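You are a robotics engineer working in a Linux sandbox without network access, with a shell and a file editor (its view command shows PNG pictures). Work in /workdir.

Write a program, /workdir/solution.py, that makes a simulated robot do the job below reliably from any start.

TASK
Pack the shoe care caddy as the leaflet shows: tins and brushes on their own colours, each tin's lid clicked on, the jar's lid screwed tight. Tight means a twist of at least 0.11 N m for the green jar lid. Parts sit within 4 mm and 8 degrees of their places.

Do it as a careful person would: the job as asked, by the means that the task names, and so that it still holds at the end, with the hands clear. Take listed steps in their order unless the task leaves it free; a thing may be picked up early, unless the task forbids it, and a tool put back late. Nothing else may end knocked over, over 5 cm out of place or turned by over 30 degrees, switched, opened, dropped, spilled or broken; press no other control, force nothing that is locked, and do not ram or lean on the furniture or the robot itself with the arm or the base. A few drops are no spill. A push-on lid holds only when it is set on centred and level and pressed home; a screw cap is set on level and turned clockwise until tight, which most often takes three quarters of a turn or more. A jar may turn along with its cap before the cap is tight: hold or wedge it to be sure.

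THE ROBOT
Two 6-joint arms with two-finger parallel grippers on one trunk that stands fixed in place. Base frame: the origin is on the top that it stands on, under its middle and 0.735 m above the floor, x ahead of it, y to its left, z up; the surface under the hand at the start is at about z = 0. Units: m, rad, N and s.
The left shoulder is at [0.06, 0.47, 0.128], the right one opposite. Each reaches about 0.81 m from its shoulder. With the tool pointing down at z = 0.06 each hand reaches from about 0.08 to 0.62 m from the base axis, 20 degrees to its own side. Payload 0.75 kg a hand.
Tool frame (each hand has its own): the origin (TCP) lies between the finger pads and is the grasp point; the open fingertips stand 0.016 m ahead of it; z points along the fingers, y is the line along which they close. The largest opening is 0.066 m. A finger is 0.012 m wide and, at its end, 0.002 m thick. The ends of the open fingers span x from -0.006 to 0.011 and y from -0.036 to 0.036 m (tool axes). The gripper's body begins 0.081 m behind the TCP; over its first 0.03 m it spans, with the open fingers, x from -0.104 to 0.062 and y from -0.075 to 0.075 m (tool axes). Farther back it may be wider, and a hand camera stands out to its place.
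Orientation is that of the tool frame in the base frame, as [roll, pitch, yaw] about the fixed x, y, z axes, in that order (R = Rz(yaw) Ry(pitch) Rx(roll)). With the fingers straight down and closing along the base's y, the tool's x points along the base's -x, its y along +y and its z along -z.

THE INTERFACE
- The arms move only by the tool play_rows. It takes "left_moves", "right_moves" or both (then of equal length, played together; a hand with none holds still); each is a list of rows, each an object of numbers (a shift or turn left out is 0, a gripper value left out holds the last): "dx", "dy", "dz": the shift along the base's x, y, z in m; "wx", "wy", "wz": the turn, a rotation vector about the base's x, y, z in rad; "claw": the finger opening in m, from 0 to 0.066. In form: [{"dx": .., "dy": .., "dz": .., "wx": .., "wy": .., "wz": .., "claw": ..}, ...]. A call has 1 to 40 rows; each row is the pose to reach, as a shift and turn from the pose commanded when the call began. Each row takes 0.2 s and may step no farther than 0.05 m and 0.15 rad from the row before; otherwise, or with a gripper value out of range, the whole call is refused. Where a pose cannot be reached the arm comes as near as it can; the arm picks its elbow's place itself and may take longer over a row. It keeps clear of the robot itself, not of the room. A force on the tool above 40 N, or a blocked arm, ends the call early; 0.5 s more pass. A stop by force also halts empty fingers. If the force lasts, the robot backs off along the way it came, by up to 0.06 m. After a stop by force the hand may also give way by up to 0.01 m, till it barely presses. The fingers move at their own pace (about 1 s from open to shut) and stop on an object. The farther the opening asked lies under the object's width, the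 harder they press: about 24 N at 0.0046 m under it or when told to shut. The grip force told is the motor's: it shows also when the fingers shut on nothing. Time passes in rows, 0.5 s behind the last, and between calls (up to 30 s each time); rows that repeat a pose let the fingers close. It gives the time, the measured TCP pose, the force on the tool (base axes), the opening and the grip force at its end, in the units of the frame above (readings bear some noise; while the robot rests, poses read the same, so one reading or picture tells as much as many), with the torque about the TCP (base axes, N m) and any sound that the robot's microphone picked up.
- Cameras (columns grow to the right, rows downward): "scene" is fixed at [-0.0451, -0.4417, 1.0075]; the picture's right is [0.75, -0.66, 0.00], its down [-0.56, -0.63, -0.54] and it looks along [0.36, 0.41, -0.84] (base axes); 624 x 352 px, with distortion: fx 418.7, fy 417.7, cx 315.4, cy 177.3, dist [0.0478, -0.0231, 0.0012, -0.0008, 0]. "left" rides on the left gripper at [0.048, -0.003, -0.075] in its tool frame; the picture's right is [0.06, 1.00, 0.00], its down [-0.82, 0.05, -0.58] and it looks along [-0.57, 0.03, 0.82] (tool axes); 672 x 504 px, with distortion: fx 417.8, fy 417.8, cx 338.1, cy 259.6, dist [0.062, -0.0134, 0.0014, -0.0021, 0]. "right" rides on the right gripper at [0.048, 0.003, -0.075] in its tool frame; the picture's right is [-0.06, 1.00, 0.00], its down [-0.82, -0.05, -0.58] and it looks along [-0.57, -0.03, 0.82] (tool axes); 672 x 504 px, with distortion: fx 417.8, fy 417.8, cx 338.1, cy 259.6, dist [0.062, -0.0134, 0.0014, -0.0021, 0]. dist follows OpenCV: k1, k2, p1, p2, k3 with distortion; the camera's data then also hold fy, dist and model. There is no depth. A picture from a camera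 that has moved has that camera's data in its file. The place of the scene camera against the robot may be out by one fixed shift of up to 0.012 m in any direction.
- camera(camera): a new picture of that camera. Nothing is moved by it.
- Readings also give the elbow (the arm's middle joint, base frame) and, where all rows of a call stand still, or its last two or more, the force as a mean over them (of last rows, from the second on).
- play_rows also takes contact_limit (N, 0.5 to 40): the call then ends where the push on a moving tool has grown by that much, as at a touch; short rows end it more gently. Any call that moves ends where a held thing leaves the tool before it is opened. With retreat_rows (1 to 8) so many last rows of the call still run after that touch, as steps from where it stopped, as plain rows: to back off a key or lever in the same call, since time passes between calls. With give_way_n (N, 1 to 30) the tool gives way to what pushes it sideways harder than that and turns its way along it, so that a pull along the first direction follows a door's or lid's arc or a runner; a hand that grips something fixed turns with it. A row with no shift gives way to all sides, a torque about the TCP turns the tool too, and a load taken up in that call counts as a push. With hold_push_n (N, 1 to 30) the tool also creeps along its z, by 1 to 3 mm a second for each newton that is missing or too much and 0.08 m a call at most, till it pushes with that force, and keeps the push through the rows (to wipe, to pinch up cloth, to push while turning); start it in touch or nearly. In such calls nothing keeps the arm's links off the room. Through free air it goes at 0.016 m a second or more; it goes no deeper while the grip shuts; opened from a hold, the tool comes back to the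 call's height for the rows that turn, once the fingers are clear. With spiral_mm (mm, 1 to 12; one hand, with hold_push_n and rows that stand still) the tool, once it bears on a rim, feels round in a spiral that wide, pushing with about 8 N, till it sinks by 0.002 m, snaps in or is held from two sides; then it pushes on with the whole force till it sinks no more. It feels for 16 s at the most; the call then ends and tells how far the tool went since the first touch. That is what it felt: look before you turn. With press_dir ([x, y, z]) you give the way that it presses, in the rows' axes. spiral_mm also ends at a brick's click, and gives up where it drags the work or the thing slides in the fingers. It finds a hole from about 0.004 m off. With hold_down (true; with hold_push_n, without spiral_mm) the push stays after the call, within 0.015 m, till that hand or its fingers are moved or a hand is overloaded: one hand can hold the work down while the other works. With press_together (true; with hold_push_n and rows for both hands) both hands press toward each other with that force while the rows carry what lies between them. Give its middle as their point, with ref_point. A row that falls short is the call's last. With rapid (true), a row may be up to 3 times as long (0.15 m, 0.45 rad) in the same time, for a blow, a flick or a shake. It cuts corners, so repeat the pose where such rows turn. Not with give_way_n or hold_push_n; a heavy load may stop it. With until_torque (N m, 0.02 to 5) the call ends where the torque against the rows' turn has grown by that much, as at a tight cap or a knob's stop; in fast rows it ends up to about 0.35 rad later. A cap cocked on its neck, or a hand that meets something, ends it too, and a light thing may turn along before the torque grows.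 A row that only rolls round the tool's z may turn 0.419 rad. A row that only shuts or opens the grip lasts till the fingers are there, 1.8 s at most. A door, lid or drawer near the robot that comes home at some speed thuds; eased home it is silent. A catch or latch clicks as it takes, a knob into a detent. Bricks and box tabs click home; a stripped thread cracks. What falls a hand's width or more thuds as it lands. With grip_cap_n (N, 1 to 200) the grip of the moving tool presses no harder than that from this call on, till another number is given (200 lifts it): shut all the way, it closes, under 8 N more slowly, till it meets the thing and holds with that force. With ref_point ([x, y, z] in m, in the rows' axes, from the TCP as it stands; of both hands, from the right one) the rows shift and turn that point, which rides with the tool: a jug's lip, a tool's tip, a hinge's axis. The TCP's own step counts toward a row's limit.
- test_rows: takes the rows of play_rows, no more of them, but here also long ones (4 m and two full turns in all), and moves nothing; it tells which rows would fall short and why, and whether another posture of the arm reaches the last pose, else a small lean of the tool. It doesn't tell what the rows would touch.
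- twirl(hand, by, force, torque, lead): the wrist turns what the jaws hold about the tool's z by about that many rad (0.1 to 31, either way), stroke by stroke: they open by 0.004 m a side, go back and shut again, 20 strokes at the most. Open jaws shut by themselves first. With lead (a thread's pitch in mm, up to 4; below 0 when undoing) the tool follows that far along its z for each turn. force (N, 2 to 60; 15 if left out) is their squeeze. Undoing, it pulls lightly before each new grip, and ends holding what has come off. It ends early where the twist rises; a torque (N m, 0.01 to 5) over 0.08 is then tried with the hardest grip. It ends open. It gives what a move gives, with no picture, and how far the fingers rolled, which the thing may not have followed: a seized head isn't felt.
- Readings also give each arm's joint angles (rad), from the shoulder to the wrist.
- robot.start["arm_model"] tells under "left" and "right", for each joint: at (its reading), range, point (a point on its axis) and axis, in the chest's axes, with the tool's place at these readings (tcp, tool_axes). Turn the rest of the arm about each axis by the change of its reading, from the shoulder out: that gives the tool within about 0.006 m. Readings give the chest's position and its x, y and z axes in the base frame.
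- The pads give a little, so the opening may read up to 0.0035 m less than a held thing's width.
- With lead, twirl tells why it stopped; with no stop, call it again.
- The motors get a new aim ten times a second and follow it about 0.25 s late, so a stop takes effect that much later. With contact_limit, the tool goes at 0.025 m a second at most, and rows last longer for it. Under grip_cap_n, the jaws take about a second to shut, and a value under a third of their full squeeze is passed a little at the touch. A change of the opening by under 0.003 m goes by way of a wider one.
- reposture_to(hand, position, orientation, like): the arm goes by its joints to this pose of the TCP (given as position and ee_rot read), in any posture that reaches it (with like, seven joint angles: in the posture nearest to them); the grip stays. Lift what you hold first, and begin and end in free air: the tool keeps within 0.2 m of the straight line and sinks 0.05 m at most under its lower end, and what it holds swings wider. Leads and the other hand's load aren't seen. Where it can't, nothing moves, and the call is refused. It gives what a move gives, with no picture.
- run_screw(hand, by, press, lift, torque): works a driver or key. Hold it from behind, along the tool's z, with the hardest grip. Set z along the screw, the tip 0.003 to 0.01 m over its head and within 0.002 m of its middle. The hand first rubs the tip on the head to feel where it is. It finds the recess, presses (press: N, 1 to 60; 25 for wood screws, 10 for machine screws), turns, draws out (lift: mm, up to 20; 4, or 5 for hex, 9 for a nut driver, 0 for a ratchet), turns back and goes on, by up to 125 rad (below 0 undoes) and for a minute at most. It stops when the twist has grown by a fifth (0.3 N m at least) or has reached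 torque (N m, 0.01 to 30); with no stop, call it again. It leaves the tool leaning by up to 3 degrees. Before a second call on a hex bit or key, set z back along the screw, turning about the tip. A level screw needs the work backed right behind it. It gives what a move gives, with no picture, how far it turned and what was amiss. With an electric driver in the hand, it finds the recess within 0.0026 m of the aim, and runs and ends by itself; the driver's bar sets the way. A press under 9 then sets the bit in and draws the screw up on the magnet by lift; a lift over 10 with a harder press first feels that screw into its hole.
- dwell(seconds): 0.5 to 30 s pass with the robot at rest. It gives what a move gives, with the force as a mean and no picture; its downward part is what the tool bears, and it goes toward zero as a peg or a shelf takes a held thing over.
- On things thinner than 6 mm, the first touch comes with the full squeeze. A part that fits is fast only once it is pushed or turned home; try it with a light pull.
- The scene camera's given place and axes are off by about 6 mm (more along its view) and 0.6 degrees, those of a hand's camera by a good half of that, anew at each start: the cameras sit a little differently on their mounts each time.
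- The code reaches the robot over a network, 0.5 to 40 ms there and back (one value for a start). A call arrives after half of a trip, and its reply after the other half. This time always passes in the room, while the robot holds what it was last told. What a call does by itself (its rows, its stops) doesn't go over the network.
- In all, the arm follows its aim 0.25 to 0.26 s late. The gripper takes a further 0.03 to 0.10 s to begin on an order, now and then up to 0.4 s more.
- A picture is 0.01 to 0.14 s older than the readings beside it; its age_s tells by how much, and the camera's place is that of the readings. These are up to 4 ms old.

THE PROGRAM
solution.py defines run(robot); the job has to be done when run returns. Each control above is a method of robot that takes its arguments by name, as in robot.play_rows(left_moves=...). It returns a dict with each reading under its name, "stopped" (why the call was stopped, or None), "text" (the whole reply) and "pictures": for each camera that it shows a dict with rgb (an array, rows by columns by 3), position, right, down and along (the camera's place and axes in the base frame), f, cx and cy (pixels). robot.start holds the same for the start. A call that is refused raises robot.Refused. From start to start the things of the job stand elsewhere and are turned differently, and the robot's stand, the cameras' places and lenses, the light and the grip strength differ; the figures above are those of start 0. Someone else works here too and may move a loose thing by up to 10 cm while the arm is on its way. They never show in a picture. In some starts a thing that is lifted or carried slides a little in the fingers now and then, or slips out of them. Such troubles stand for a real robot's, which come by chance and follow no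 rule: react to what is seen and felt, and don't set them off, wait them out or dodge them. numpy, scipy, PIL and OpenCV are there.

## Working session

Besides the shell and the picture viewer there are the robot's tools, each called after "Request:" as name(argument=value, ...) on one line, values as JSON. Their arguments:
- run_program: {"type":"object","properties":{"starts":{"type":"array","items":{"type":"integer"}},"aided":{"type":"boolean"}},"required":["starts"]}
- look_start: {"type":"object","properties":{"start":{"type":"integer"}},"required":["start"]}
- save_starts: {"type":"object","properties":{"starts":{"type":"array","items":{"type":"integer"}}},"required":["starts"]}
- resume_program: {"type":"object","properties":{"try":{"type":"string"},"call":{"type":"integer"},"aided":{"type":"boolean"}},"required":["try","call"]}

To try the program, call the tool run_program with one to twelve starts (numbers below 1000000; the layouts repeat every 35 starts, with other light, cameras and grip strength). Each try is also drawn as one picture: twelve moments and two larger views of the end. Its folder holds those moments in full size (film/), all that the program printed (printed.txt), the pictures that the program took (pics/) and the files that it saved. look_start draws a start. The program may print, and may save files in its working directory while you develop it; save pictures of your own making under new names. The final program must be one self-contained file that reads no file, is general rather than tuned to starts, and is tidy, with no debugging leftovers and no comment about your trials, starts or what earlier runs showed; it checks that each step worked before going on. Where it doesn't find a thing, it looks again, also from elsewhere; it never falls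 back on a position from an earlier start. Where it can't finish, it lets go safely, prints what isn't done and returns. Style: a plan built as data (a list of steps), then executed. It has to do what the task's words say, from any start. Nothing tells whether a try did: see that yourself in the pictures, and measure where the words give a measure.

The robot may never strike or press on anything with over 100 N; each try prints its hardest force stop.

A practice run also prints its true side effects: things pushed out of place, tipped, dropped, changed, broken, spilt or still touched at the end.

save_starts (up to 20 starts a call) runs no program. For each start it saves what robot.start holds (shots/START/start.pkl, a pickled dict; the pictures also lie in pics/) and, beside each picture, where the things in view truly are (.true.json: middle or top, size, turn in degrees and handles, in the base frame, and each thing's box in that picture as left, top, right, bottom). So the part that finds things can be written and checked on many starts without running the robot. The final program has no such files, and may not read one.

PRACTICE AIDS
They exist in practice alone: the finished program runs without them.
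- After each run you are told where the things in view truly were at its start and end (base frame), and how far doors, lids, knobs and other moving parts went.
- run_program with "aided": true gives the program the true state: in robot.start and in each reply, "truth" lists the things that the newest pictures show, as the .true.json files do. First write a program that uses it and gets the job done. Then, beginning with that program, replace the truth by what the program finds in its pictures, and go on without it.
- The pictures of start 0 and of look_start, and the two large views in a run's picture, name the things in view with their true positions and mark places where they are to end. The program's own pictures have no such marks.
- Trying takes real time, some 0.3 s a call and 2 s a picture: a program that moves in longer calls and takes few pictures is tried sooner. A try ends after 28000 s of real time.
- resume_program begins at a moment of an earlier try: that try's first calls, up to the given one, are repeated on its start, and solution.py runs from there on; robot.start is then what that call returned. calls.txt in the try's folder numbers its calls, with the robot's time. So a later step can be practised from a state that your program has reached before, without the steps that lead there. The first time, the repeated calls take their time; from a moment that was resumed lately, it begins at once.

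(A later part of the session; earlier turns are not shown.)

```bash
cd /workdir && cat src/i_job.py
```

```text
# ---------------------------------------------------------------- the job

POKE = pose(np.array([2.8, 0, 28.7]) * MM, tool_axes())
TIGHT = 0.11
WRIST_FRICTION = 0.05
ATTEMPTS = 5
MISHAPS = (Trouble, ValueError)  # the latter comes from a fit that has no solution
REVIEW = [(0, -60, 0.27, 25, 30), (30, -60, 0.27, 80, 35)]


class Packer(Handler):
    """The steps of the job."""

    def named(self, name):
        return next(thing for thing in self.things if thing.name == name)

    def find(self, thing):
        self.locate([thing])
        if thing.frame is None:
            raise Trouble(thing.name + ' is not to be found')
        thing.frame = squared(thing.kind, thing.frame)
        if thing.kind is HORN and (thing.frame[:3, 1] @ (Z - X)) * (thing.place[:3, 1] @ X) > 0:
            thing.place = thing.place @ HORN.flip  # its slot takes it either way; its upper side goes toward the robot

    def move(self, thing, leg):
        arm, width, tool, stop, cost = leg
        note('LEG', thing.name, arm.side, cost, 'from', at(thing.frame) * 1e3, 'z', tool[:3, 2] * 100, 'to', 'home' if stop is None else at(stop) * 1e3)
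        self.take(arm, thing, width, tool)
        self.set_down(arm, thing.entry if stop is None else stop)
        self.let_go(arm)
        if stop is None:
            self.confirm(thing)

    def confirm(self, thing):
        """Whether a thing is at home; if one close look says no, it is looked at from other sides."""
        if thing.frame is None or not self.at_home(thing):
            thing.lose()
            self.find(thing)
        thing.packed = self.at_home(thing)
        return thing.packed

    def set_aside(self, thing):
        leg = self.first_leg(thing, aside=True)
        if leg is None:
            raise Trouble(thing.name + ' cannot be set aside')
        self.move(thing, leg)

    def make_room(self, thing):
        """Finds the fewest near things that bar the way to this one, and sets one of them aside."""
        covered = [other.under for other in self.things if other.packed]
        others = [other for other in self.things[1:] if other.frame is not None and not other.fast and other not in covered + [thing]]
        others.sort(key=lambda other: min(size(at(other.frame) - at(frame)) for frame in (thing.frame, thing.home)))
        frames, barring = {other: other.frame for other in sorted(others[:7], key=lambda other: other.packed)}, []
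        for other in frames:
            other.frame = None
        freed = self.first_leg(thing) is not None
        for other in reversed(frames):
            other.frame = frames[other]
            if freed and self.first_leg(thing) is None:
                other.frame = None
                barring.append(other)
        for other in barring:
            other.frame = frames[other]
        for other in barring:
            if self.first_leg(other, aside=True) is not None:
                return self.set_aside(other)
        thing.lose()
        raise Trouble(thing.name + ' is out of reach')

    def stranded(self, order):
        """The things that are best set aside now, as those before them will stand in the way."""
        def cost(thing, aside):
            leg = self.first_leg(thing, aside) if thing.frame is not None else None
            return np.inf if leg is None else leg[-1]

        frames, later = [thing.frame for thing in order], []
        for thing in order:
            later.append(cost(thing, False))
            thing.frame = thing.home
        for thing, frame in zip(order, frames):
            thing.frame = frame
        return [thing for thing, worst in zip(order, later) if worst > 3 and cost(thing, True) + 1 < worst]

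    def place(self, thing):
        """Gets a thing to its place, by as many legs as it takes."""
        for _ in range(7):
            self.find(thing)
            thing.packed = self.at_home(thing)
            if thing.packed:
                return
            leg = self.first_leg(thing)
            if leg is None:
                self.make_room(thing)
            else:
                self.move(thing, leg)
        raise Trouble(thing.name + ' does not stay in its place')

    def reach(self, lid, grip, opening, wound=False):
        """Brings the arm that suits it best to a pose at a lid, if asked with the wrist wound back."""
        options = [self.costs(arm, lid, lid.frame[None], 0.02, grip[None], np.array([opening])) for arm in self.arms]
        arm, (cost, tools) = min(zip(self.arms, options), key=lambda option: option[1][0].min())
        if not np.isfinite(cost).all():
            raise Trouble(lid.name + ' is out of reach')
        tool = tools[0, 0]
        if wound:
            tool = tool @ pose(axes=about(Z, arm.limits[5, 0] + 0.3 - arm.solve(tool)[5]))
        self.approach(arm, lid, tool, opening)
        return arm

    def click(self, lid):
        """Presses a lid home with the shut fingertips."""
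        arm = self.reach(lid, POKE, 0.0)
        for force in (8, 14, 20):
            if 'snap' not in arm.sounds:
                arm.press(force)
                note('press', force, arm.sounds)
        self.withdraw(arm, lid)
        if not lid.fast:
            lid.lose()
            lid.fast = self.confirm(lid) and lid.frame[2, 3] < lid.home[2, 3] + 0.5 * MM
        if not lid.fast:
            raise Trouble(lid.name + ' has not clicked on')

    def screw(self, lid):
        """Turns a lid clockwise, stroke by stroke, until it is down on the jar and has taken the torque twice running."""
        grips, opening = lid.kind.grips[lid.kind.usual], gape(lid.kind.widths[0], TAKING)
        torque = 0
        for _ in range(6):
            lid.frame = pose(at(lid.frame))
            arm = self.reach(lid, grips[grips[:, 2, 2].argmin()], opening, wound=True)
            arm.claw(0, grip_cap_n=12)
            before, torque = torque, arm.twist(0.6 * MM, TIGHT + 2 * WRIST_FRICTION)
            note('twisted', arm.reply['stopped'], arm.q[5], '%.3f' % torque, arm.opening * 1e3, at(arm.tool()) * 1e3)
            arm.claw(opening, grip_cap_n=200)
            lid.frame = shifted(lid.frame, -min(2 * MM, lid.frame[2, 3] - lid.home[2, 3] + THREAD) * Z)
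            self.withdraw(arm, lid)
            if not self.confirm(lid):
                break
            lid.fast = min(before, torque) > TIGHT + WRIST_FRICTION and lid.home[2, 3] - lid.frame[2, 3] > THREAD - 2 * MM
            if lid.fast:
                return
        raise Trouble(lid.name + ' is not tight')

    def recover(self, put_down):
        """Frees the hands after a mishap: puts down what is held, else opens and backs off."""
        for arm in self.arms:
            thing = arm.held
            if thing is not None and arm.gripping:
                put_down(arm)
            elif thing is not None:
                arm.held, thing.last_seen = None, arm.tool() @ arm.grip
                arm.claw(gape(max(arm.width, arm.opening), LEAVING))
            if self.gaps(arm, arm.q, hand_balls(arm.opening)).min() < 0.012:
                with suppress(Trouble):
                    self.glide(arm, arm.tool() @ pose(-0.03 * Z))

    def review(self):
        """Looks over the caddy; what is not seen in its place is no longer counted as packed."""
        views = self.tour(REVIEW)
        astray = [lid for lid in self.things if lid.frame is not None and size(at(lid.frame) - at(lid.home)) > 0.05]
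        covered = [lid.under for lid in self.things if lid.packed or lid not in astray and lid.kind is not JAR_LID]
        for thing in self.things:
            near = facing(views, thing.shape, thing.frame) if thing.packed and thing not in covered else []
            if near:
                seen = Sighting(near, thing.shape, thing.frame, spread(2 * MM, 0.04), self.screens(thing))
                note('review', thing, seen, thing.frame)
                thing.frame = seen.frame
                if seen.share < 0.5 or not self.at_home(thing):
                    thing.lose()

    def done(self, action, name):
        thing = self.named(name)
        return thing.packed and (action == 'place' or thing.fast)

    def due(self, action, name):
        """Whether a step is still to be done, and what it builds on is there."""
        thing = self.named(name)
        base = thing.under if action == 'place' else thing
        return not self.done(action, name) and (base is None or base.packed)

    def attempt(self, action, *arguments):
        """Does something; if that goes wrong, frees the hands again. Returns whether it worked."""
        try:
            self.tried = []
            action(*arguments)
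            return True
        except MISHAPS as trouble:
            note('TROUBLE', trouble)
            print('Setback:', trouble)
        for put_down in [self.put_away] * 5 + [self.leave_here] * 3:
            self.shunned, self.tried = self.shunned + self.tried, []
            try:
                self.recover(put_down)
                return False
            except MISHAPS as trouble:
                note('RECOVER FAILED', trouble)
                print('Setback in freeing the hands:', trouble)
        raise Trouble('a hand cannot be freed')

    def take_stock(self):
        self.locate(self.things, self.survey())

    def clear_ahead(self, order):
        for thing in self.stranded(order):
            self.attempt(self.set_aside, thing)

    def execute(self, plan):
        """Takes the first step that is due, until none is. After each setback and at the end, looks the work over."""
        if not any(self.attempt(self.take_stock) for _ in range(3)):
            raise Trouble('the table cannot be surveyed')
        note('found')
        self.attempt(self.clear_ahead, [self.named(name) for action, name in plan if action == 'place'])
        tries, reviewed = dict.fromkeys(plan, 0), False
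        while True:
            step = next((step for step in plan if self.due(*step) and tries[step] < ATTEMPTS), None)
            if step is None and reviewed:
                return
            note('STEP', *(step or ('review', '')))
            worked = step is not None and self.attempt(getattr(self, step[0]), self.named(step[1]))
            if step is not None:
                tries[step] += 0.5 if worked else 1
            reviewed = not worked
            if reviewed:
                self.attempt(self.review)


# The leaflet's steps, in its order.
PLAN = [('place', 'first dauber'), ('place', 'second dauber'), ('place', 'horn'),
        ('place', 'eraser'), ('place', 'stick'),
        ('place', 'black brush'), ('place', 'beige brush'),
        ('place', 'red tin'), ('place', 'blue tin'), ('place', 'yellow tin'),
        ('place', 'red lid'), ('click', 'red lid'),
        ('place', 'blue lid'), ('click', 'blue lid'),
        ('place', 'yellow lid'), ('click', 'yellow lid'),
        ('place', 'jar'), ('place', 'jar lid'), ('screw', 'jar lid')]


def run(robot):
    packer = Packer(robot)
    note('packer', packer)
    try:
        packer.execute(PLAN)
    except Trouble as trouble:
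        print('Stopped:', trouble)
    for arm in packer.arms:
        try:
            packer.park(arm)
        except Trouble as trouble:
            print('The', arm.side, 'arm is not parked:', trouble)
    for step in PLAN:
        if not packer.done(*step):
            print('Not done:', *step)
```

```bash
cd /workdir && cat src/h_pack.py
```

```text
# ---------------------------------------------------------------- handling things

LIFT, ARRIVAL, HOVER, ENTRY = 0.045, 0.022, 0.006, 0.005
RELAY_COST, TOPPLE_COST = 0.9, 6
THREAD = 4.5 * MM
SEATED = spread([MM, MM, 1.5 * MM], 0.02)


def squared(kind, frame):
    """A round thing's pose, turned about its own axis till its y is level."""
    if kind.turns < ROUND or frame[2, 2] > 0.999:
        return frame
    return frame @ pose(axes=about(Z, np.arctan2(frame[2, 1], frame[2, 0])))


def misfit(thing, frame, goal):
    """The shift of a thing's foot and the turn that would bring it to its goal, or to the nearest twin of that."""
    twists = twist_between(frame, goal @ thing.kind.twins)
    twist = twists[size(twists[:, 3:]).argmin()]
    if thing.kind.turns == ROUND:
        twist[3:] -= (twist[3:] @ goal[:3, 2]) * goal[:3, 2]
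    return twist


def proud(thing, miss):
    """How far a thing still stands out of its pocket: at its middle or, if it is oblong and tilted, at its raised end."""
    foot = thing.shape.corners[thing.shape.corners[:, 2] < 2 * MM] @ axes_of(thing.home).T
    return max(np.cross(foot, miss[3:])[:, 2].max() - 2 * MM, 0) * (thing.kind.turns == 2) - miss[2]


def likeliest(knocks):
    """Where a pocket most likely is, given where a thing met its rim, and how that tilted it in the fingers."""
    offsets = np.mgrid[-3:3.1:0.25, -3:3.1:0.25, 0:1].reshape(3, -1).T * MM
    chance = np.exp(-(size(offsets) / (1.6 * MM)) ** 2)
    for place, tilt in knocks:
        away = offsets - place * [1, 1, 0]
        chance *= 1 - 0.6 * np.exp(-(size(away) / (0.8 * MM)) ** 2)
        if size(tilt) > 0.015:
            chance *= 1 + 0.7 * np.tanh(away @ unit(np.cross(tilt, Z)) / MM)
    return offsets[chance.argmax()]


def edge_on(thing, hold):
    """Whether the camera of a hand that holds a thing so would see no more than its edge."""
    return np.ptp(thing.shape.corners @ hold[:3, 1]) < 0.012


def resting(views, thing, others):
    """Fits a standing thing in close views. Where that fits as well, it is taken to sit at home or to rest level."""
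    shape, frame = thing.shape, thing.frame
    free = follow_up(views, shape, frame, spread([3 * MM, 3 * MM, 1.5 * MM], [0.04, 0.04, 0.06]),
                     spread([0.012, 0.012, 0.002], [0.06, 0.06, 0.15]), others, carry(frame, shape.middle[None])[0])
    miss, change = misfit(thing, free.frame, thing.home), twist_between(frame, free.frame)
    if size(miss[:3]) < 0.018 and size(miss[3:]) < 0.3:
        rests = [(nudge(free.frame, miss), SEATED), (nudge(frame, misfit(thing, frame, thing.home) * [1, 1, 0, 1, 1, 1]), SEATED)]
    else:
        rests = [(frame, LEVEL), (nudge(frame, change * [1, 1, 0, 0, 0, 1]), LEVEL), (laid_flat(thing.kind, free.frame), LEVEL)]
    free.merit -= 0.07
    return max([Sighting(views, shape, *rest, others, CLOSE) for rest in rests] + [free],
               key=lambda sighting: sighting.merit)


class Handler(Cell):
    """Plans how a thing gets to its place, takes it and sets it down."""

    def costs(self, arm, thing, frames, lift, grips, widths):
        """What it costs to take or leave a thing at each pose by each grip, and the tool's best pose for that."""
        tools = frames[:, None, None] @ thing.kind.twins[:, None] @ grips
        lean = np.arccos(np.clip(-tools[..., 2, 2], -1, 1))
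        roll = np.abs(tools[..., 2, 1])
        cost = np.where((lean < 1.65) & (roll < (0.45 if thing.kind.turns == ROUND else 0.9)), lean ** 2, np.inf)
        for width in np.unique(widths):
            pick = np.isfinite(cost) & (widths == width)
            if not pick.any():
                continue
            q = arm.solve(np.stack([tools[pick], shifted(tools[pick], lift * Z), tools[pick] @ pose(-STANDOFF * Z)], 1))
            extra = np.where(np.ptp(q, axis=1).max(1) < 0.9, strain(arm, q).max(1), np.inf)
            able = np.isfinite(extra)
            extra[able] += 0.3 * stride(q[able, 0], arm.q) * (arm.held is thing)
            if able.any():
                gaps = self.gaps(arm, q[able].reshape(-1, 6), hand_balls(width), thing, parked=True)
                gaps = gaps.reshape(able.sum(), 3, -1).min(1)
                extra[able] += np.where(gaps.min(1) > 0, 0.5 * (np.maximum(1 - gaps / 0.016, 0) ** 2).sum(1), np.inf)
            cost[pick] += extra
        for failed in (tool for owner, tool in self.shunned if owner is arm):
            cost += 1.5 * np.exp(-size(twist_between(failed, tools) / np.repeat([0.025, 0.4], 3)) ** 2)
        return cost.min(1), np.take_along_axis(tools, cost.argmin(1)[:, None, :, None, None], 1)[:, 0]

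    def spots(self, thing, near, rests=None, count=9):
        """Poses in which a thing may be put down for a while: on clear, level ground between the arms or near by."""
        shape, kind = thing.shape, thing.kind
        places = np.mgrid[-0.27:0.2:0.015, -0.48:0.48:0.02, 0:1].reshape(3, -1).T
        places[:, 2] = floor_at(places)
        bodies = self.furniture()[1:] + self.standing(thing)
        room = np.min([other.height(carry(inverse(frame), places + height * Z))
                       for other, frame in bodies if other is not CADDY for height in (0.005, 0.025)]
                      + [part.height(places * [1, 1, 0] + 0.028 * Z) for part in CADDY.solids[1:]], 0)
        brink = np.abs(np.maximum(MAT.corners.min(0) - places, places - MAT.corners.max(0))[:, :2].max(1))
        frames = []
        overturned = thing.frame is None or thing.frame[2, 2] < -0.5
        for rest in rests or kind.rests[(kind.rests[:, 2, 2] > -0.5) | overturned][kind is HORN:]:
            body = (shape.corners - shape.middle) @ rest.T
            span, foot = (size(part[:, :2]).max() for part in (body, body[body[:, 2] < body[:, 2].min() + 3 * MM]))
            cost = np.where((room > span + 0.01) & (brink > foot + 0.006), -4 * np.minimum(room - span, 0.06), np.inf)
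            cost += np.minimum(np.abs(places[:, 1]), 0.1 + size(places - near) / 2) + np.abs(places[:, 0] + 0.17) / 3
            yaws = max(12 // kind.turns, 1) if rest[2, 2] > 0.999 else 12
            axes = about(Z, np.arange(yaws) * 30 * DEG) @ rest
            for _ in range(count if yaws < 12 else count // 2):
                if np.isfinite(cost.min()):
                    place = places[cost.argmin()]
                    frames += list(pose(place - body[:, 2].min() * Z - axes @ shape.middle, axes))
                    cost[size(places - place) < 0.06] = np.inf
        return np.array(frames).reshape(-1, 4, 4)

    def taken(self, thing):
        """Whether something else lies in a thing's place."""
        body = carry(thing.home, thing.shape.skin)
        return any(other.shape.height(carry(inverse(other.frame), body)).min() < -3 * MM for other in self.things
                   if other.frame is not None and other not in (thing, thing.under) and other.under is not thing)

    def prices(self, thing, frames, lift, pick, room=TAKING):
        """Costs and tool poses for the picked grips, first by the left arm and then by the right."""
        kind = thing.kind
        parts = [self.costs(arm, thing, frames, lift, kind.grips[pick], gape(kind.widths[pick], room)) for arm in self.arms]
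        return np.hstack([cost + kind.costs[pick] for cost, _ in parts]), np.hstack([tools for _, tools in parts])

    def first_leg(self, thing, aside=False):
        """The start of the cheapest way home by the usual grips or, if that is poor, by any grip that can be had."""
        usual = thing.kind.usual
        leg = self.leg_by(thing, aside, usual)
        if leg is None or leg[-1] > 2 * SPARE:
            take = self.prices(thing, thing.frame[None], LIFT, usual | True)[0].reshape(2, -1).min(0)
            take[usual] = np.inf
            leg = self.leg_by(thing, aside, usual | np.isfinite(take) & (take <= np.sort(take)[:40][-1]))
        return leg

    def leg_by(self, thing, aside, pick):
        """Plans a way home, direct or with stops; returns the first arm, width, tool pose and stop, and the whole cost."""
        kind, place = thing.kind, at(thing.frame)
        (take,), (tools,) = self.prices(thing, thing.frame[None], LIFT, pick)
        if np.isinf(take.min()) or not aside and self.taken(thing):
            return None
        (leave,), _ = self.prices(thing, thing.entry[None], thing.depth + ARRIVAL + 3 * MM, pick, LEAVING)
        direct, stops = leave + (np.inf if aside else 0), [None] * len(take)
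        if kind.topples and thing.frame[2, 2] < 0.5:
            tips = shifted(self.spots(thing, place, kind.topples), 8 * MM * Z)
            if len(tips):
                tipping = self.prices(thing, tips, LIFT, pick, LEAVING)[0] + TOPPLE_COST
                stops = [tips[tip] if tipping[tip, grip] < direct[grip] else None for grip, tip in enumerate(tipping.argmin(0))]
                direct, leave = np.minimum(direct, tipping.min(0)), np.minimum(leave, tipping.min(0))
        spots = self.spots(thing, place) if (take + direct).min() > RELAY_COST + 0.4 else []
        spots = spots[size(at(spots) - place) > 0.1] if aside else spots
        if len(spots):
            stay = self.prices(thing, spots, LIFT, pick)[0]
            onward = leave = np.minimum(leave, 20) if aside else leave
            for _ in range(3):
                via = stay + (stay + onward).min(1, keepdims=True) + RELAY_COST
                onward = np.minimum(leave, via.min(0))
            stops = [spots[spot] if via[spot, grip] < direct[grip] else stops[grip] for grip, spot in enumerate(via.argmin(0))]
            direct = np.minimum(direct, via.min(0))
        grip, total = (take + direct).argmin(), (take + direct).min()
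        if np.isinf(total):
            return None
        return self.arms[grip // pick.sum()], kind.widths[pick][grip % pick.sum()], tools[grip], stops[grip], total

    def face(self, arm, tool):
        """Brings a hand's camera, if it can, to see the flat side of what a tool at this pose pinches."""
        outward = unit(at(tool) - arm.model.base)
        x, y, _ = outward + tool[:3, 1] * np.sign(tool[:3, 1] @ outward)
        return self.visit(arm, at(tool) - 0.04 * Z, 0.23, np.arctan2(y, x) / DEG, 45)

    def looks(self, arm, thing):
        """Views of a thing by this arm and, if that is out to watch, by the other."""
        return [self.look(each, thing) for each in (arm, self.other(arm)) if each is arm or not each.parked]

    def refit(self, arm, thing):
        """Looks at a standing thing from close by and corrects its pose; gives it up if it is not there."""
        seen = resting(self.looks(arm, thing), thing, self.screens(thing))
        note('refit', thing, seen, thing.frame)
        moved = size(at(seen.frame) - at(thing.frame)) > 4 * MM
        if seen.share < (0.7 if seen.odds < -0.5 else 0.55 if moved else 0.35) or seen.pattern < 0:
            thing.lose()
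        else:
            thing.frame = seen.frame

    def refit_held(self, arm):
        """Looks at the held thing and corrects how it sits in the fingers; returns its pose."""
        thing = arm.held
        if not arm.gripping:
            raise Trouble(thing.name + ' is not in the fingers')
        views, tool = self.looks(arm, thing), arm.tool()
        axes, slide = np.kron(np.eye(2), axes_of(tool)), max(6 * MM, 0.2 * thing.shape.reach)
        doubt, wide = (axes @ spread([shift, 0.5 * MM, shift], [0.02, turn, 0.02]) @ axes.T
                       for shift, turn in ((2 * MM, 0.08), (slide, 0.25)))
        seen = follow_up(views, thing.shape, tool @ arm.grip, doubt, wide, self.screens(), carry(tool, PAD[None])[0])
        note('held', thing, seen, tool @ arm.grip)
        arm.grip = inverse(tool) @ seen.frame
        return seen.frame

    def approach(self, arm, thing, tool, opening):
        """Brings the tool to a pose at a thing, as corrected by a last look; returns the corrected pose."""
        hold = inverse(thing.frame) @ tool
        self.tried, arm.sounds = [(arm, tool)], ''
        self.park(self.other(arm))
        aside = edge_on(thing, hold) and self.face(arm, tool)
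        if not aside:
            self.travel(arm, arm.solve(tool @ pose(-STANDOFF * Z)), opening)
        self.refit(arm, thing)
        change = np.ones(6) if thing.frame is None else misfit(thing, tool @ inverse(hold), thing.frame)
        if size(change[:3]) > 0.012 or size(change[3:]) > 0.2:
            self.tried = []
            thing.lose()
            raise Trouble(thing.name + ' is not where it was')
        tool = nudge(tool @ inverse(hold), change) @ hold
        if aside:
            self.travel(arm, arm.solve(tool @ pose(-STANDOFF * Z)), opening)
        self.glide(arm, tool @ pose(-0.016 * Z))
        landing = Landing(arm, -0.016 * tool[:3, 2])
        for _ in range(4):
            landing.go(tool)
            if not 2 * MM < size(at(tool) - at(arm.tool())) < 8 * MM:
                break
            landing.ended_at(arm.tool())
        note('at grip', twist_between(tool, arm.tool()) * 1e3)
        if size(at(tool) - at(arm.tool())) > 4 * MM:
            raise Trouble('the hand does not get to the ' + thing.name)
        return tool

    def take(self, arm, thing, width, tool):
        hold = inverse(thing.frame) @ tool
        tool = self.approach(arm, thing, tool, gape(width, TAKING))
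        if np.ptp(carry(thing.frame, thing.shape.corners)[:, 2]) < 9 * MM:
            self.glide(arm, shifted(arm.tool(), -5 * MM * Z), 2 * MM, touching=True)
        arm.claw(0, grip_cap_n=200)
        slip = twist_between(tool, arm.tool())
        closing = tool[:3, 1]
        centred = nudge(tool, np.r_[(slip[:3] @ closing) * closing, slip[3:] - (slip[3:] @ closing) * closing])
        arm.held, arm.width, arm.grip = thing, width, inverse(arm.tool()) @ centred @ inverse(hold)
        thing.lose()
        note('closed', arm.opening * 1e3, width * 1e3, arm.reply[arm.side + '_grip_force'])
        if not arm.gripping:
            raise Trouble(thing.name + ' is not in the fingers')
        self.glide(arm, shifted(arm.tool(), LIFT * Z))

    def lower(self, arm, landing, goal, height, touching):
        """Brings the held thing down to this height over its goal; returns what is then seen to be amiss."""
        frame, hold = arm.tool() @ arm.grip, inverse(arm.grip)
        aim = nudge(frame, misfit(arm.held, frame, shifted(goal, height * Z)))
        landing.go(aim @ hold)
        if touching:
            self.touched()
        seen = self.refit_held(arm)
        miss, error = misfit(arm.held, seen, goal), twist_between(aim, arm.tool() @ inverse(hold))
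        if touching:  # the hand gives way under the load, while the foot stays where it landed unless it is knocked aside
            landed = at(seen) - at(aim)
            error = np.r_[landed[:2] if size(landed[:2] - error[:2]) < 4 * MM else error[:2], 0, 0, 0, error[5]]
        landing.ended_at(nudge(aim, error) @ hold)
        note('  lower', height * 1e3, 'miss', miss * 1e3, 'arm', error[:3] * 1e3)
        return miss

    def sink(self, arm, goal, miss):
        """Lowers the held thing to its goal, a short way at a time, as long as it follows; returns what is left amiss."""
        for step in range(4):
            left = -miss[2]
            if left < 1.2 * MM or 'snap' in arm.sounds:
                break
            self.glide(arm, shifted(arm.tool(), -min(left + 2 * MM, 0.015) * Z), 3 * MM, touching=True)
            self.touched()
            miss = misfit(arm.held, self.refit_held(arm), goal)
            note('  down', miss * 1e3)
            if step and left + miss[2] < 2 * MM:
                break
        return miss

    def leaving(self, arm, frames, depth):
        """What it costs to leave the held thing at each pose, and the tool's pose there."""
        width = gape(np.array([arm.width]), LEAVING)
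        frames = shifted(frames, 2.5 * MM * Z)
        cost, tools = self.costs(arm, arm.held, frames, depth + ARRIVAL - 5 * MM, inverse(arm.grip)[None], width)
        return cost[:, 0], tools[:, 0]

    def bring(self, arm, goal, depth):
        """Carries the held thing to above its goal, anew if it has slid in the fingers."""
        for _ in range(3):
            (cost,), (tool,) = self.leaving(arm, goal[None], depth)
            if not np.isfinite(cost):
                raise Trouble('the grip does not suit the place')
            self.tried, grip = self.tried[:1] + [(arm, tool)], arm.grip
            self.travel(arm, arm.solve(shifted(tool, (depth + ARRIVAL - 2.5 * MM) * Z)))
            if edge_on(arm.held, inverse(grip)) and self.other(arm).parked:
                self.face(self.other(arm), tool)
            self.refit_held(arm)
            if size(twist_between(grip, arm.grip)[3:]) < 0.15:
                return

    def set_down(self, arm, goal):
        """Sets the held thing on the floor or at home; where it meets a rim there, it tries beside."""
        thing = arm.held
        depth = thing.depth * (size(at(goal) - at(thing.entry)) < MM)
        self.bring(arm, goal, depth)
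        first_grip = arm.grip
        landing, miss, knocks, arm.sounds = Landing(arm, 0.016 * Z), np.ones(6), [], ''
        for _ in range(16):
            offset = likeliest(knocks)
            for _ in range(3):
                if size(miss[:2]) < 3.5 * MM and size(miss[3:]) < 0.05:
                    break
                miss = self.lower(arm, landing, goal, depth + HOVER, False)
            grip = arm.grip
            miss = self.lower(arm, landing, shifted(goal, offset), max(depth - ENTRY, -1.5 * MM), True)
            miss[:3] -= offset
            if -miss[2] < depth - 1.5 * MM or not depth:
                if proud(thing, self.sink(arm, goal, miss)) < max(3 * MM, depth - 0.012) or not depth:
                    return
            if 'snap' in arm.sounds:
                return
            knocks.append((-miss[:3], axes_of(arm.tool()) @ twist_between(grip, arm.grip)[3:]))
            miss = misfit(thing, arm.tool() @ arm.grip, goal)
            if size(twist_between(first_grip, arm.grip)[3:]) > 0.3:
                break
        raise Trouble(thing.name + ' does not go in')

    def let_go(self, arm):
        thing = arm.held
        thing.frame, arm.held = arm.tool() @ arm.grip, None
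        arm.claw(gape(arm.width, LEAVING))
        self.withdraw(arm, thing)

    def put_away(self, arm):
        """Puts the held thing down wherever its grip allows; at worst in a pose that it will not keep, or from a height."""
        thing = arm.held
        if thing.under is not None and size(at(arm.tool() @ arm.grip) - at(thing.home)) < 5 * MM:
            return self.let_go(arm)  # a lid that is nearly on may cling, and lift what is under it
        with suppress(Trouble):
            self.glide(arm, shifted(arm.tool(), (thing.depth + 0.015) * Z))
        self.refit_held(arm)
        self.park(self.other(arm))
        askew = [tool_axes() @ axes_of(arm.grip)]
        for rests, height in ((None, 0), (None, 0.005), (askew, 0), (askew, 0.01), (askew, 0.025)):
            spots = shifted(self.spots(thing, at(arm.tool()), rests), height * Z)
            cost = self.leaving(arm, spots, 0)[0]
            if np.isfinite(cost).any():
                self.set_down(arm, spots[cost.argmin()])
                return self.let_go(arm)
        raise Trouble('no room for the ' + thing.name)

    def leave_here(self, arm):
        """Lowers the held thing straight onto whatever is under it, and lets go."""
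        corners = carry(arm.tool() @ arm.grip, arm.held.shape.corners)
        height = (corners[:, 2] - floor_at(corners, self.standing())).min()
        with suppress(Trouble):
            self.glide(arm, shifted(arm.tool(), -max(height, 0) * Z), touching=True, contact_limit=10)
        self.let_go(arm)

    def withdraw(self, arm, thing):
        """Backs off a thing and sees how it stands; a lid that was heard to snap is home."""
        self.glide(arm, arm.tool() @ pose(-STANDOFF * Z))
        if thing.under is not None and 'snap' in arm.sounds:
            thing.frame, thing.packed, thing.fast = thing.home, True, True
        else:
            self.refit(arm, thing)

    def at_home(self, thing):
        miss = misfit(thing, thing.frame, thing.home)
        sunk = THREAD if thing.kind is JAR_LID else 0
        return size(miss[:2]) < 4 * MM and -3.5 * MM < miss[2] < 3.5 * MM + sunk and size(miss[3:]) < 6 * DEG
```

```bash
cd /workdir && cat src/b_arm.py
```

```text
# ---------------------------------------------------------------- arms

UPPER_ARM = np.array([0.06, 0.0, 0.3])
FOREARM, HAND = 0.3, 0.2
FLANGE = np.array([[0.0, 0.0, 1.0], [0.0, 1.0, 0.0], [-1.0, 0.0, 0.0]])
REAL_JOINTS = [0, 1, 3, 4, 5, 6]
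COUNT = 0.00154
STIFFNESS = np.array([90.0, 300.0, 250.0, 80.0, 45.0, 12.0])
RUN_UP = np.array([8, 14, 12, 8, 8, 8]) * 1e-3
LEVERS = np.array([0.5, 0.5, 0.4, 0.22, 0.22, 0.12])
STRETCHED = 0.45  # with its elbow any straighter, an arm may lock at full reach
WIDE = 0.066
CADDY_GUESS = np.array([0.33, 0.0, 0.0])


class Trouble(Exception):
    """A step did not go as meant; it may be tried anew."""


def chain(q):
    """Tool pose, elbow and wrist, all measured from the shoulder."""
    q = np.asarray(q)
    upper = about(Z, q[..., 0]) @ about(Y, q[..., 1])
    fore = upper @ about(Y, q[..., 2] - np.pi / 2)
    hand = fore @ about(X, q[..., 3]) @ about(Y, q[..., 4]) @ about(X, q[..., 5])
    elbow = upper @ UPPER_ARM
    wrist = elbow + FOREARM * fore[..., 0]
    return pose(wrist + HAND * hand[..., 0], hand @ FLANGE), elbow, wrist


def unchain(tool):
    """Elbow-up joint angles for tool poses measured from the shoulder; nan where out of reach."""
    wrist = at(tool) - HAND * tool[..., :3, 2]
    out, far, upper = np.hypot(wrist[..., 0], wrist[..., 1]), size(wrist), size(UPPER_ARM)
    kink = np.arctan2(UPPER_ARM[0], UPPER_ARM[2])
    cosine = (far ** 2 - upper ** 2 - FOREARM ** 2) / (2 * upper * FOREARM)
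    bend = np.arccos(np.clip(cosine, -1, 1))
    waist = np.arctan2(wrist[..., 1], wrist[..., 0])
    lean = np.arctan2(out, wrist[..., 2]) - np.arctan2(FOREARM * np.sin(bend), upper + FOREARM * np.cos(bend))
    fore = about(Z, waist) @ about(Y, lean + bend - np.pi / 2)
    m = np.swapaxes(fore, -1, -2) @ axes_of(tool) @ FLANGE.T
    q = np.stack([waist, lean - kink, bend + kink, np.arctan2(m[..., 1, 0], -m[..., 2, 0]),
                  np.arccos(np.clip(m[..., 0, 0], -1, 1)), np.arctan2(m[..., 0, 1], m[..., 0, 2])], -1)
    return np.where((np.abs(cosine) < 1)[..., None], q, np.nan)


def dead_band(q):
    """How far each motor's aim must lead before its joint slides; the shoulder's grows with its load."""
    return np.array([3.0, 3.0 + 40 * size(chain(q)[2][:2]), 6.0, 2.5, 3.0, 3.0]) * 1e-3


class ArmModel:
    """Where an arm's camera truly is at given joint readings, learnt from every sight of the caddy.

    Unknown are the six joints' zeros, the shoulder's place and the camera's seat on the hand.
    """

    def __init__(self, base, mount):
        self.first_base, self.first_mount, self.sights = base, mount, []
        self.prior = np.diag(np.r_[0.05, 0.03, 0.03, 0.06, 0.05, 0.06, 0.04, 0.04, 0.008,
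                                   [0.004] * 3, [0.006] * 3] ** -2.0)
        self.errors, self.settled, self.doubt = np.zeros(15), np.zeros(15), np.linalg.inv(self.prior)

    @property
    def offsets(self):
        return self.errors[:6]

    @property
    def base(self):
        return self.first_base + self.errors[6:9]

    @property
    def mount(self):
        return nudge(self.first_mount, self.errors[9:])

    def eyes(self, q):
        """For rows of readings: the camera's poses, their slopes by the unknowns, and their scatter."""
        errors = self.errors + np.vstack([np.zeros(15), 1e-5 * np.eye(15)])[:, None]
        eyes = shifted(chain(q + errors[..., :6])[0], self.first_base + errors[..., 6:9]) \
            @ nudge(self.first_mount, errors[..., 9:])
        slopes = np.moveaxis(twist_between(eyes[0], eyes[1:]), 0, -1) / 1e-5
        scatter = slopes[..., :6] @ np.swapaxes(slopes[..., :6], 1, 2) * (0.6 * COUNT) ** 2
        return eyes[0], slopes, scatter + spread(0.2 * MM, 5e-4)

    def expect(self, q):
        """The camera's pose at these readings, and the doubt about it."""
        (eye,), (slopes,), (scatter,) = self.eyes(q[None])
        return eye, slopes @ self.doubt @ slopes.T + scatter

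    def learn(self, q, eye, known):
        self.sights.append((q, eye, known))
        q, seen, known = map(np.array, zip(*self.sights))
        for attempt in range(3):
            eyes, slopes, scatter = self.eyes(q)
            misses = twist_between(eyes, seen)
            weights = np.linalg.solve(np.eye(6) + known @ scatter, known)
            if attempt:
                weights /= 1 + np.einsum('ni,nij,nj->n', misses, weights, misses)[:, None, None] / 20
            self.doubt = np.linalg.inv(self.prior + (np.swapaxes(slopes, 1, 2) @ weights @ slopes).sum(0))
            pull = np.einsum('nia,nij,nj->a', slopes, weights, misses)
            self.errors = self.errors + self.doubt @ (pull - self.prior @ (self.errors - self.settled))

    def loosen(self):
        """Allows for the caddy having slid and turned a little since the last sight of it."""
        slides = np.zeros((3, 15))
        slides[:, 6:9], slides[2, 0] = [0.4 * MM * X, 0.4 * MM * Y, 0.002 * np.cross(Z, self.base)], 0.002
        self.settled, self.sights, self.doubt = self.errors, [], self.doubt + slides.T @ slides
        self.prior = np.linalg.inv(self.doubt)


class Arm:
    """One arm. Angles are the read ones, mirrored for the left arm; poses are true ones, in the caddy's frame.

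    The motors' friction gives each joint a dead band. Moves lead the aim by that band and
    then take it back, so that the joint lands on its mark and does not creep afterwards.
    """

    def __init__(self, robot, side):
        model = robot.start['arm_model'][side]
        self.robot, self.side, self.reply = robot, side, robot.start
        self.mirror = np.array([-1, 1, 1, -1, 1, -1]) if side == 'left' else np.ones(6)
        self.limits = np.sort(np.array(model['range'])[REAL_JOINTS] * self.mirror[:, None], 1)
        self.shoulder = np.add(model['point'][1], robot.start['chest position'])
        self.slack = np.zeros(6)
        self.model = ArmModel(self.shoulder - CADDY_GUESS, self.read_mount())
        self.drift, self.gain = np.eye(4), None
        self.held, self.grip, self.width, self.sounds = None, np.eye(4), 0.0, ''
        self.rest = np.array([0.3, -0.15, 1.45, 0.0, 1.75, 0.0]) * [self.mirror[0], 1, 1, 1, 1, 1]

    def read_mount(self):
        read = pose(self.reply[self.side + '_position'],
                    Rotation.from_euler('xyz', self.reply[self.side + '_ee_rot']).as_matrix())
        return inverse(read) @ picture_pose(self.reply['pictures'][self.side])

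    @property
    def q(self):
        return np.array(self.reply[self.side + '_joint angles'])[REAL_JOINTS] * self.mirror

    @property
    def opening(self):
        return self.reply[self.side + '_opening']

    @property
    def parked(self):
        return size((self.q - self.rest) * LEVERS) < 0.075

    @property
    def gripping(self):
        return max(self.width - 0.006, 0.0005) < self.opening < self.width + 0.005

    def ask(self, control, **arguments):
        try:
            reply = getattr(self.robot, control)(**arguments)
        except self.robot.Refused as refusal:
            raise Trouble(str(refusal))
        self.sounds += str(reply.get('heard') or '')
        return reply

    def tool(self, q=None):
        q = self.q if q is None else q
        return self.drift @ shifted(chain(q + self.model.offsets)[0], self.model.base)

    def solve(self, tool):
        q = unchain(shifted(inverse(self.drift) @ tool, -self.model.base)) - self.model.offsets
        return np.where(q[..., 2:3] > STRETCHED, q, np.nan)

    def line(self, start, end, step):
        """Joint angles along the straight way between two tool poses."""
        twist = twist_between(start, end)
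        count = int(max(size(twist[:3]), 0.15 * size(twist[3:])) / step) + 3
        return self.solve(nudge(start, np.outer(np.arange(1, count + 1) / count, twist)))

    def play(self, aims, claw=None, **options):
        """Sends joint aims as rows, in as many calls as it takes; returns why it stopped, if it did."""
        frames = chain(np.vstack([self.q + self.slack, aims]))[0]
        rows = [frames[0]]
        for end in frames[1:]:
            start, twist = rows[-1], twist_between(rows[-1], end)
            count = int(max(size(twist[:3]) / 0.045, size(twist[3:]) / 0.14)) + 1
            rows += [nudge(start, twist * (i + 1) / count) for i in range(count)]
        while len(rows) > 1:
            twists = twist_between(rows[0], np.array(rows[1:41]))
            twists = twists[np.maximum.accumulate(size(twists[:, 3:])) < 2.95]
            rows = rows[len(twists):]
            moves = [dict(zip(('dx', 'dy', 'dz', 'wx', 'wy', 'wz'), map(float, twist))) for twist in twists]
            if claw is not None:
                moves = [dict(move, claw=float(claw)) for move in moves]
            self.reply = self.ask('play_rows', **{self.side + '_moves': moves}, **options)
            if self.reply['stopped']:
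                return self.reply['stopped']
            if size(at(rows[0]) - at(chain(self.q)[0])) > 0.035:
                return 'the arm falls short'
        return None

    def claw(self, opening, **options):
        self.reply = self.ask('play_rows', **{self.side + '_moves': [{'claw': float(opening)}] * 2}, **options)

    def follow(self, path, touching=False, rest=2, **options):
        """Runs along joint angles. When touching, what is left short stays on the books as a push."""
        start, path = self.q, np.atleast_2d(path)
        mark, way, aims = start.copy(), np.zeros(6), []
        for q in path:
            moved = np.abs(q - mark) > 0.6 * COUNT
            way, mark = np.where(moved, np.sign(q - mark), way), np.where(moved, q, mark)
            aims.append(q + way * dead_band(q))
        stopped = self.play(aims + [aims[-1]] * rest + [path[-1]], **options)
        left = path[-1] - self.q
        slid = (way != 0) & (np.abs(self.q - start) > COUNT)
        self.slack = np.zeros(6) if stopped else left if touching else np.where(slid, 0, left - way * np.abs(left))
        return stopped

    def press(self, force):
        """Bears straight down with this force (N) by the spring of the joints, then eases off; returns why it stopped."""
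        q = self.q
        levers = (at(self.tool(q + 1e-4 * np.eye(6))) - at(self.tool()))[:, 2] / 1e-4
        lead = -levers * force / STIFFNESS - np.sign(levers) * (np.abs(levers) > 0.1) * dead_band(q)
        stopped = self.play(q + np.outer([0.3, 0.5, 0.65, 0.8, 0.9, 1, 1, 1, 1, 0.6, 0.2, 0], lead))
        self.slack = np.zeros(6) if stopped else q - self.q
        return stopped

    def twist(self, sink, torque):
        """Rolls the hand clockwise, sinking so far per rad. Where the torque rises, it creeps on till it bears that much.

        Returns the torque that it bore at rest, or 0 if the wrist came to its end.
        """
        roll, borne = np.eye(6)[5], 0.0
        angles = np.arange(0.1, self.limits[5, 1] - 0.45 - self.q[5], 0.1)
        path = self.solve(shifted(self.tool(), -sink * np.outer(angles, Z))) + np.outer(angles, roll)
        if self.follow(path, until_torque=0.8 * torque):
            for q in self.q + np.outer(np.arange(0.025, 0.41, 0.025), roll):
                self.follow(q, touching=True)
                borne = -np.dot(self.reply[self.side + '_moment'], chain(self.q)[0][:3, 2])
                note('   creep', self.q[5] * 1e3, q[5] * 1e3, '%.3f' % borne)
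                if abs(borne) > torque:
                    break
        return abs(borne)


class Landing:
    """Approaches of one place, each with all joints sliding the same way. The arm's misses there are averaged out."""

    def __init__(self, arm, back):
        self.arm, self.back, self.way, self.aim, self.tries = arm, back, None, None, []

    def go(self, tool):
        arm = self.arm
        goal, top = arm.solve(np.array([tool, shifted(tool, self.back)]))
        if not np.isfinite(goal + top).all():
            raise Trouble('out of reach')
        if self.way is None:
            self.way = np.where(goal - top > -0.002, 1, -1)
        misses = [aim - arm.solve(reached) for aim, reached in self.tries[-4:]]
        misses = [miss for miss in misses if size(at(arm.tool(goal + miss)) - at(tool)) < 0.012]
        self.aim = goal + sum(misses) / max(len(misses), 1)
        run_up = self.way * np.maximum(np.abs(goal - top), RUN_UP)
        stopped = arm.follow(self.aim - np.outer([1, 1, 0.8, 0.6, 0.48, 0.38, 0.3, 0.22, 0.15, 0.1, 0.05, 0], run_up), True)
        if stopped:
            raise Trouble(stopped)

    def ended_at(self, tool):
        self.tries.append((self.aim, tool))
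```

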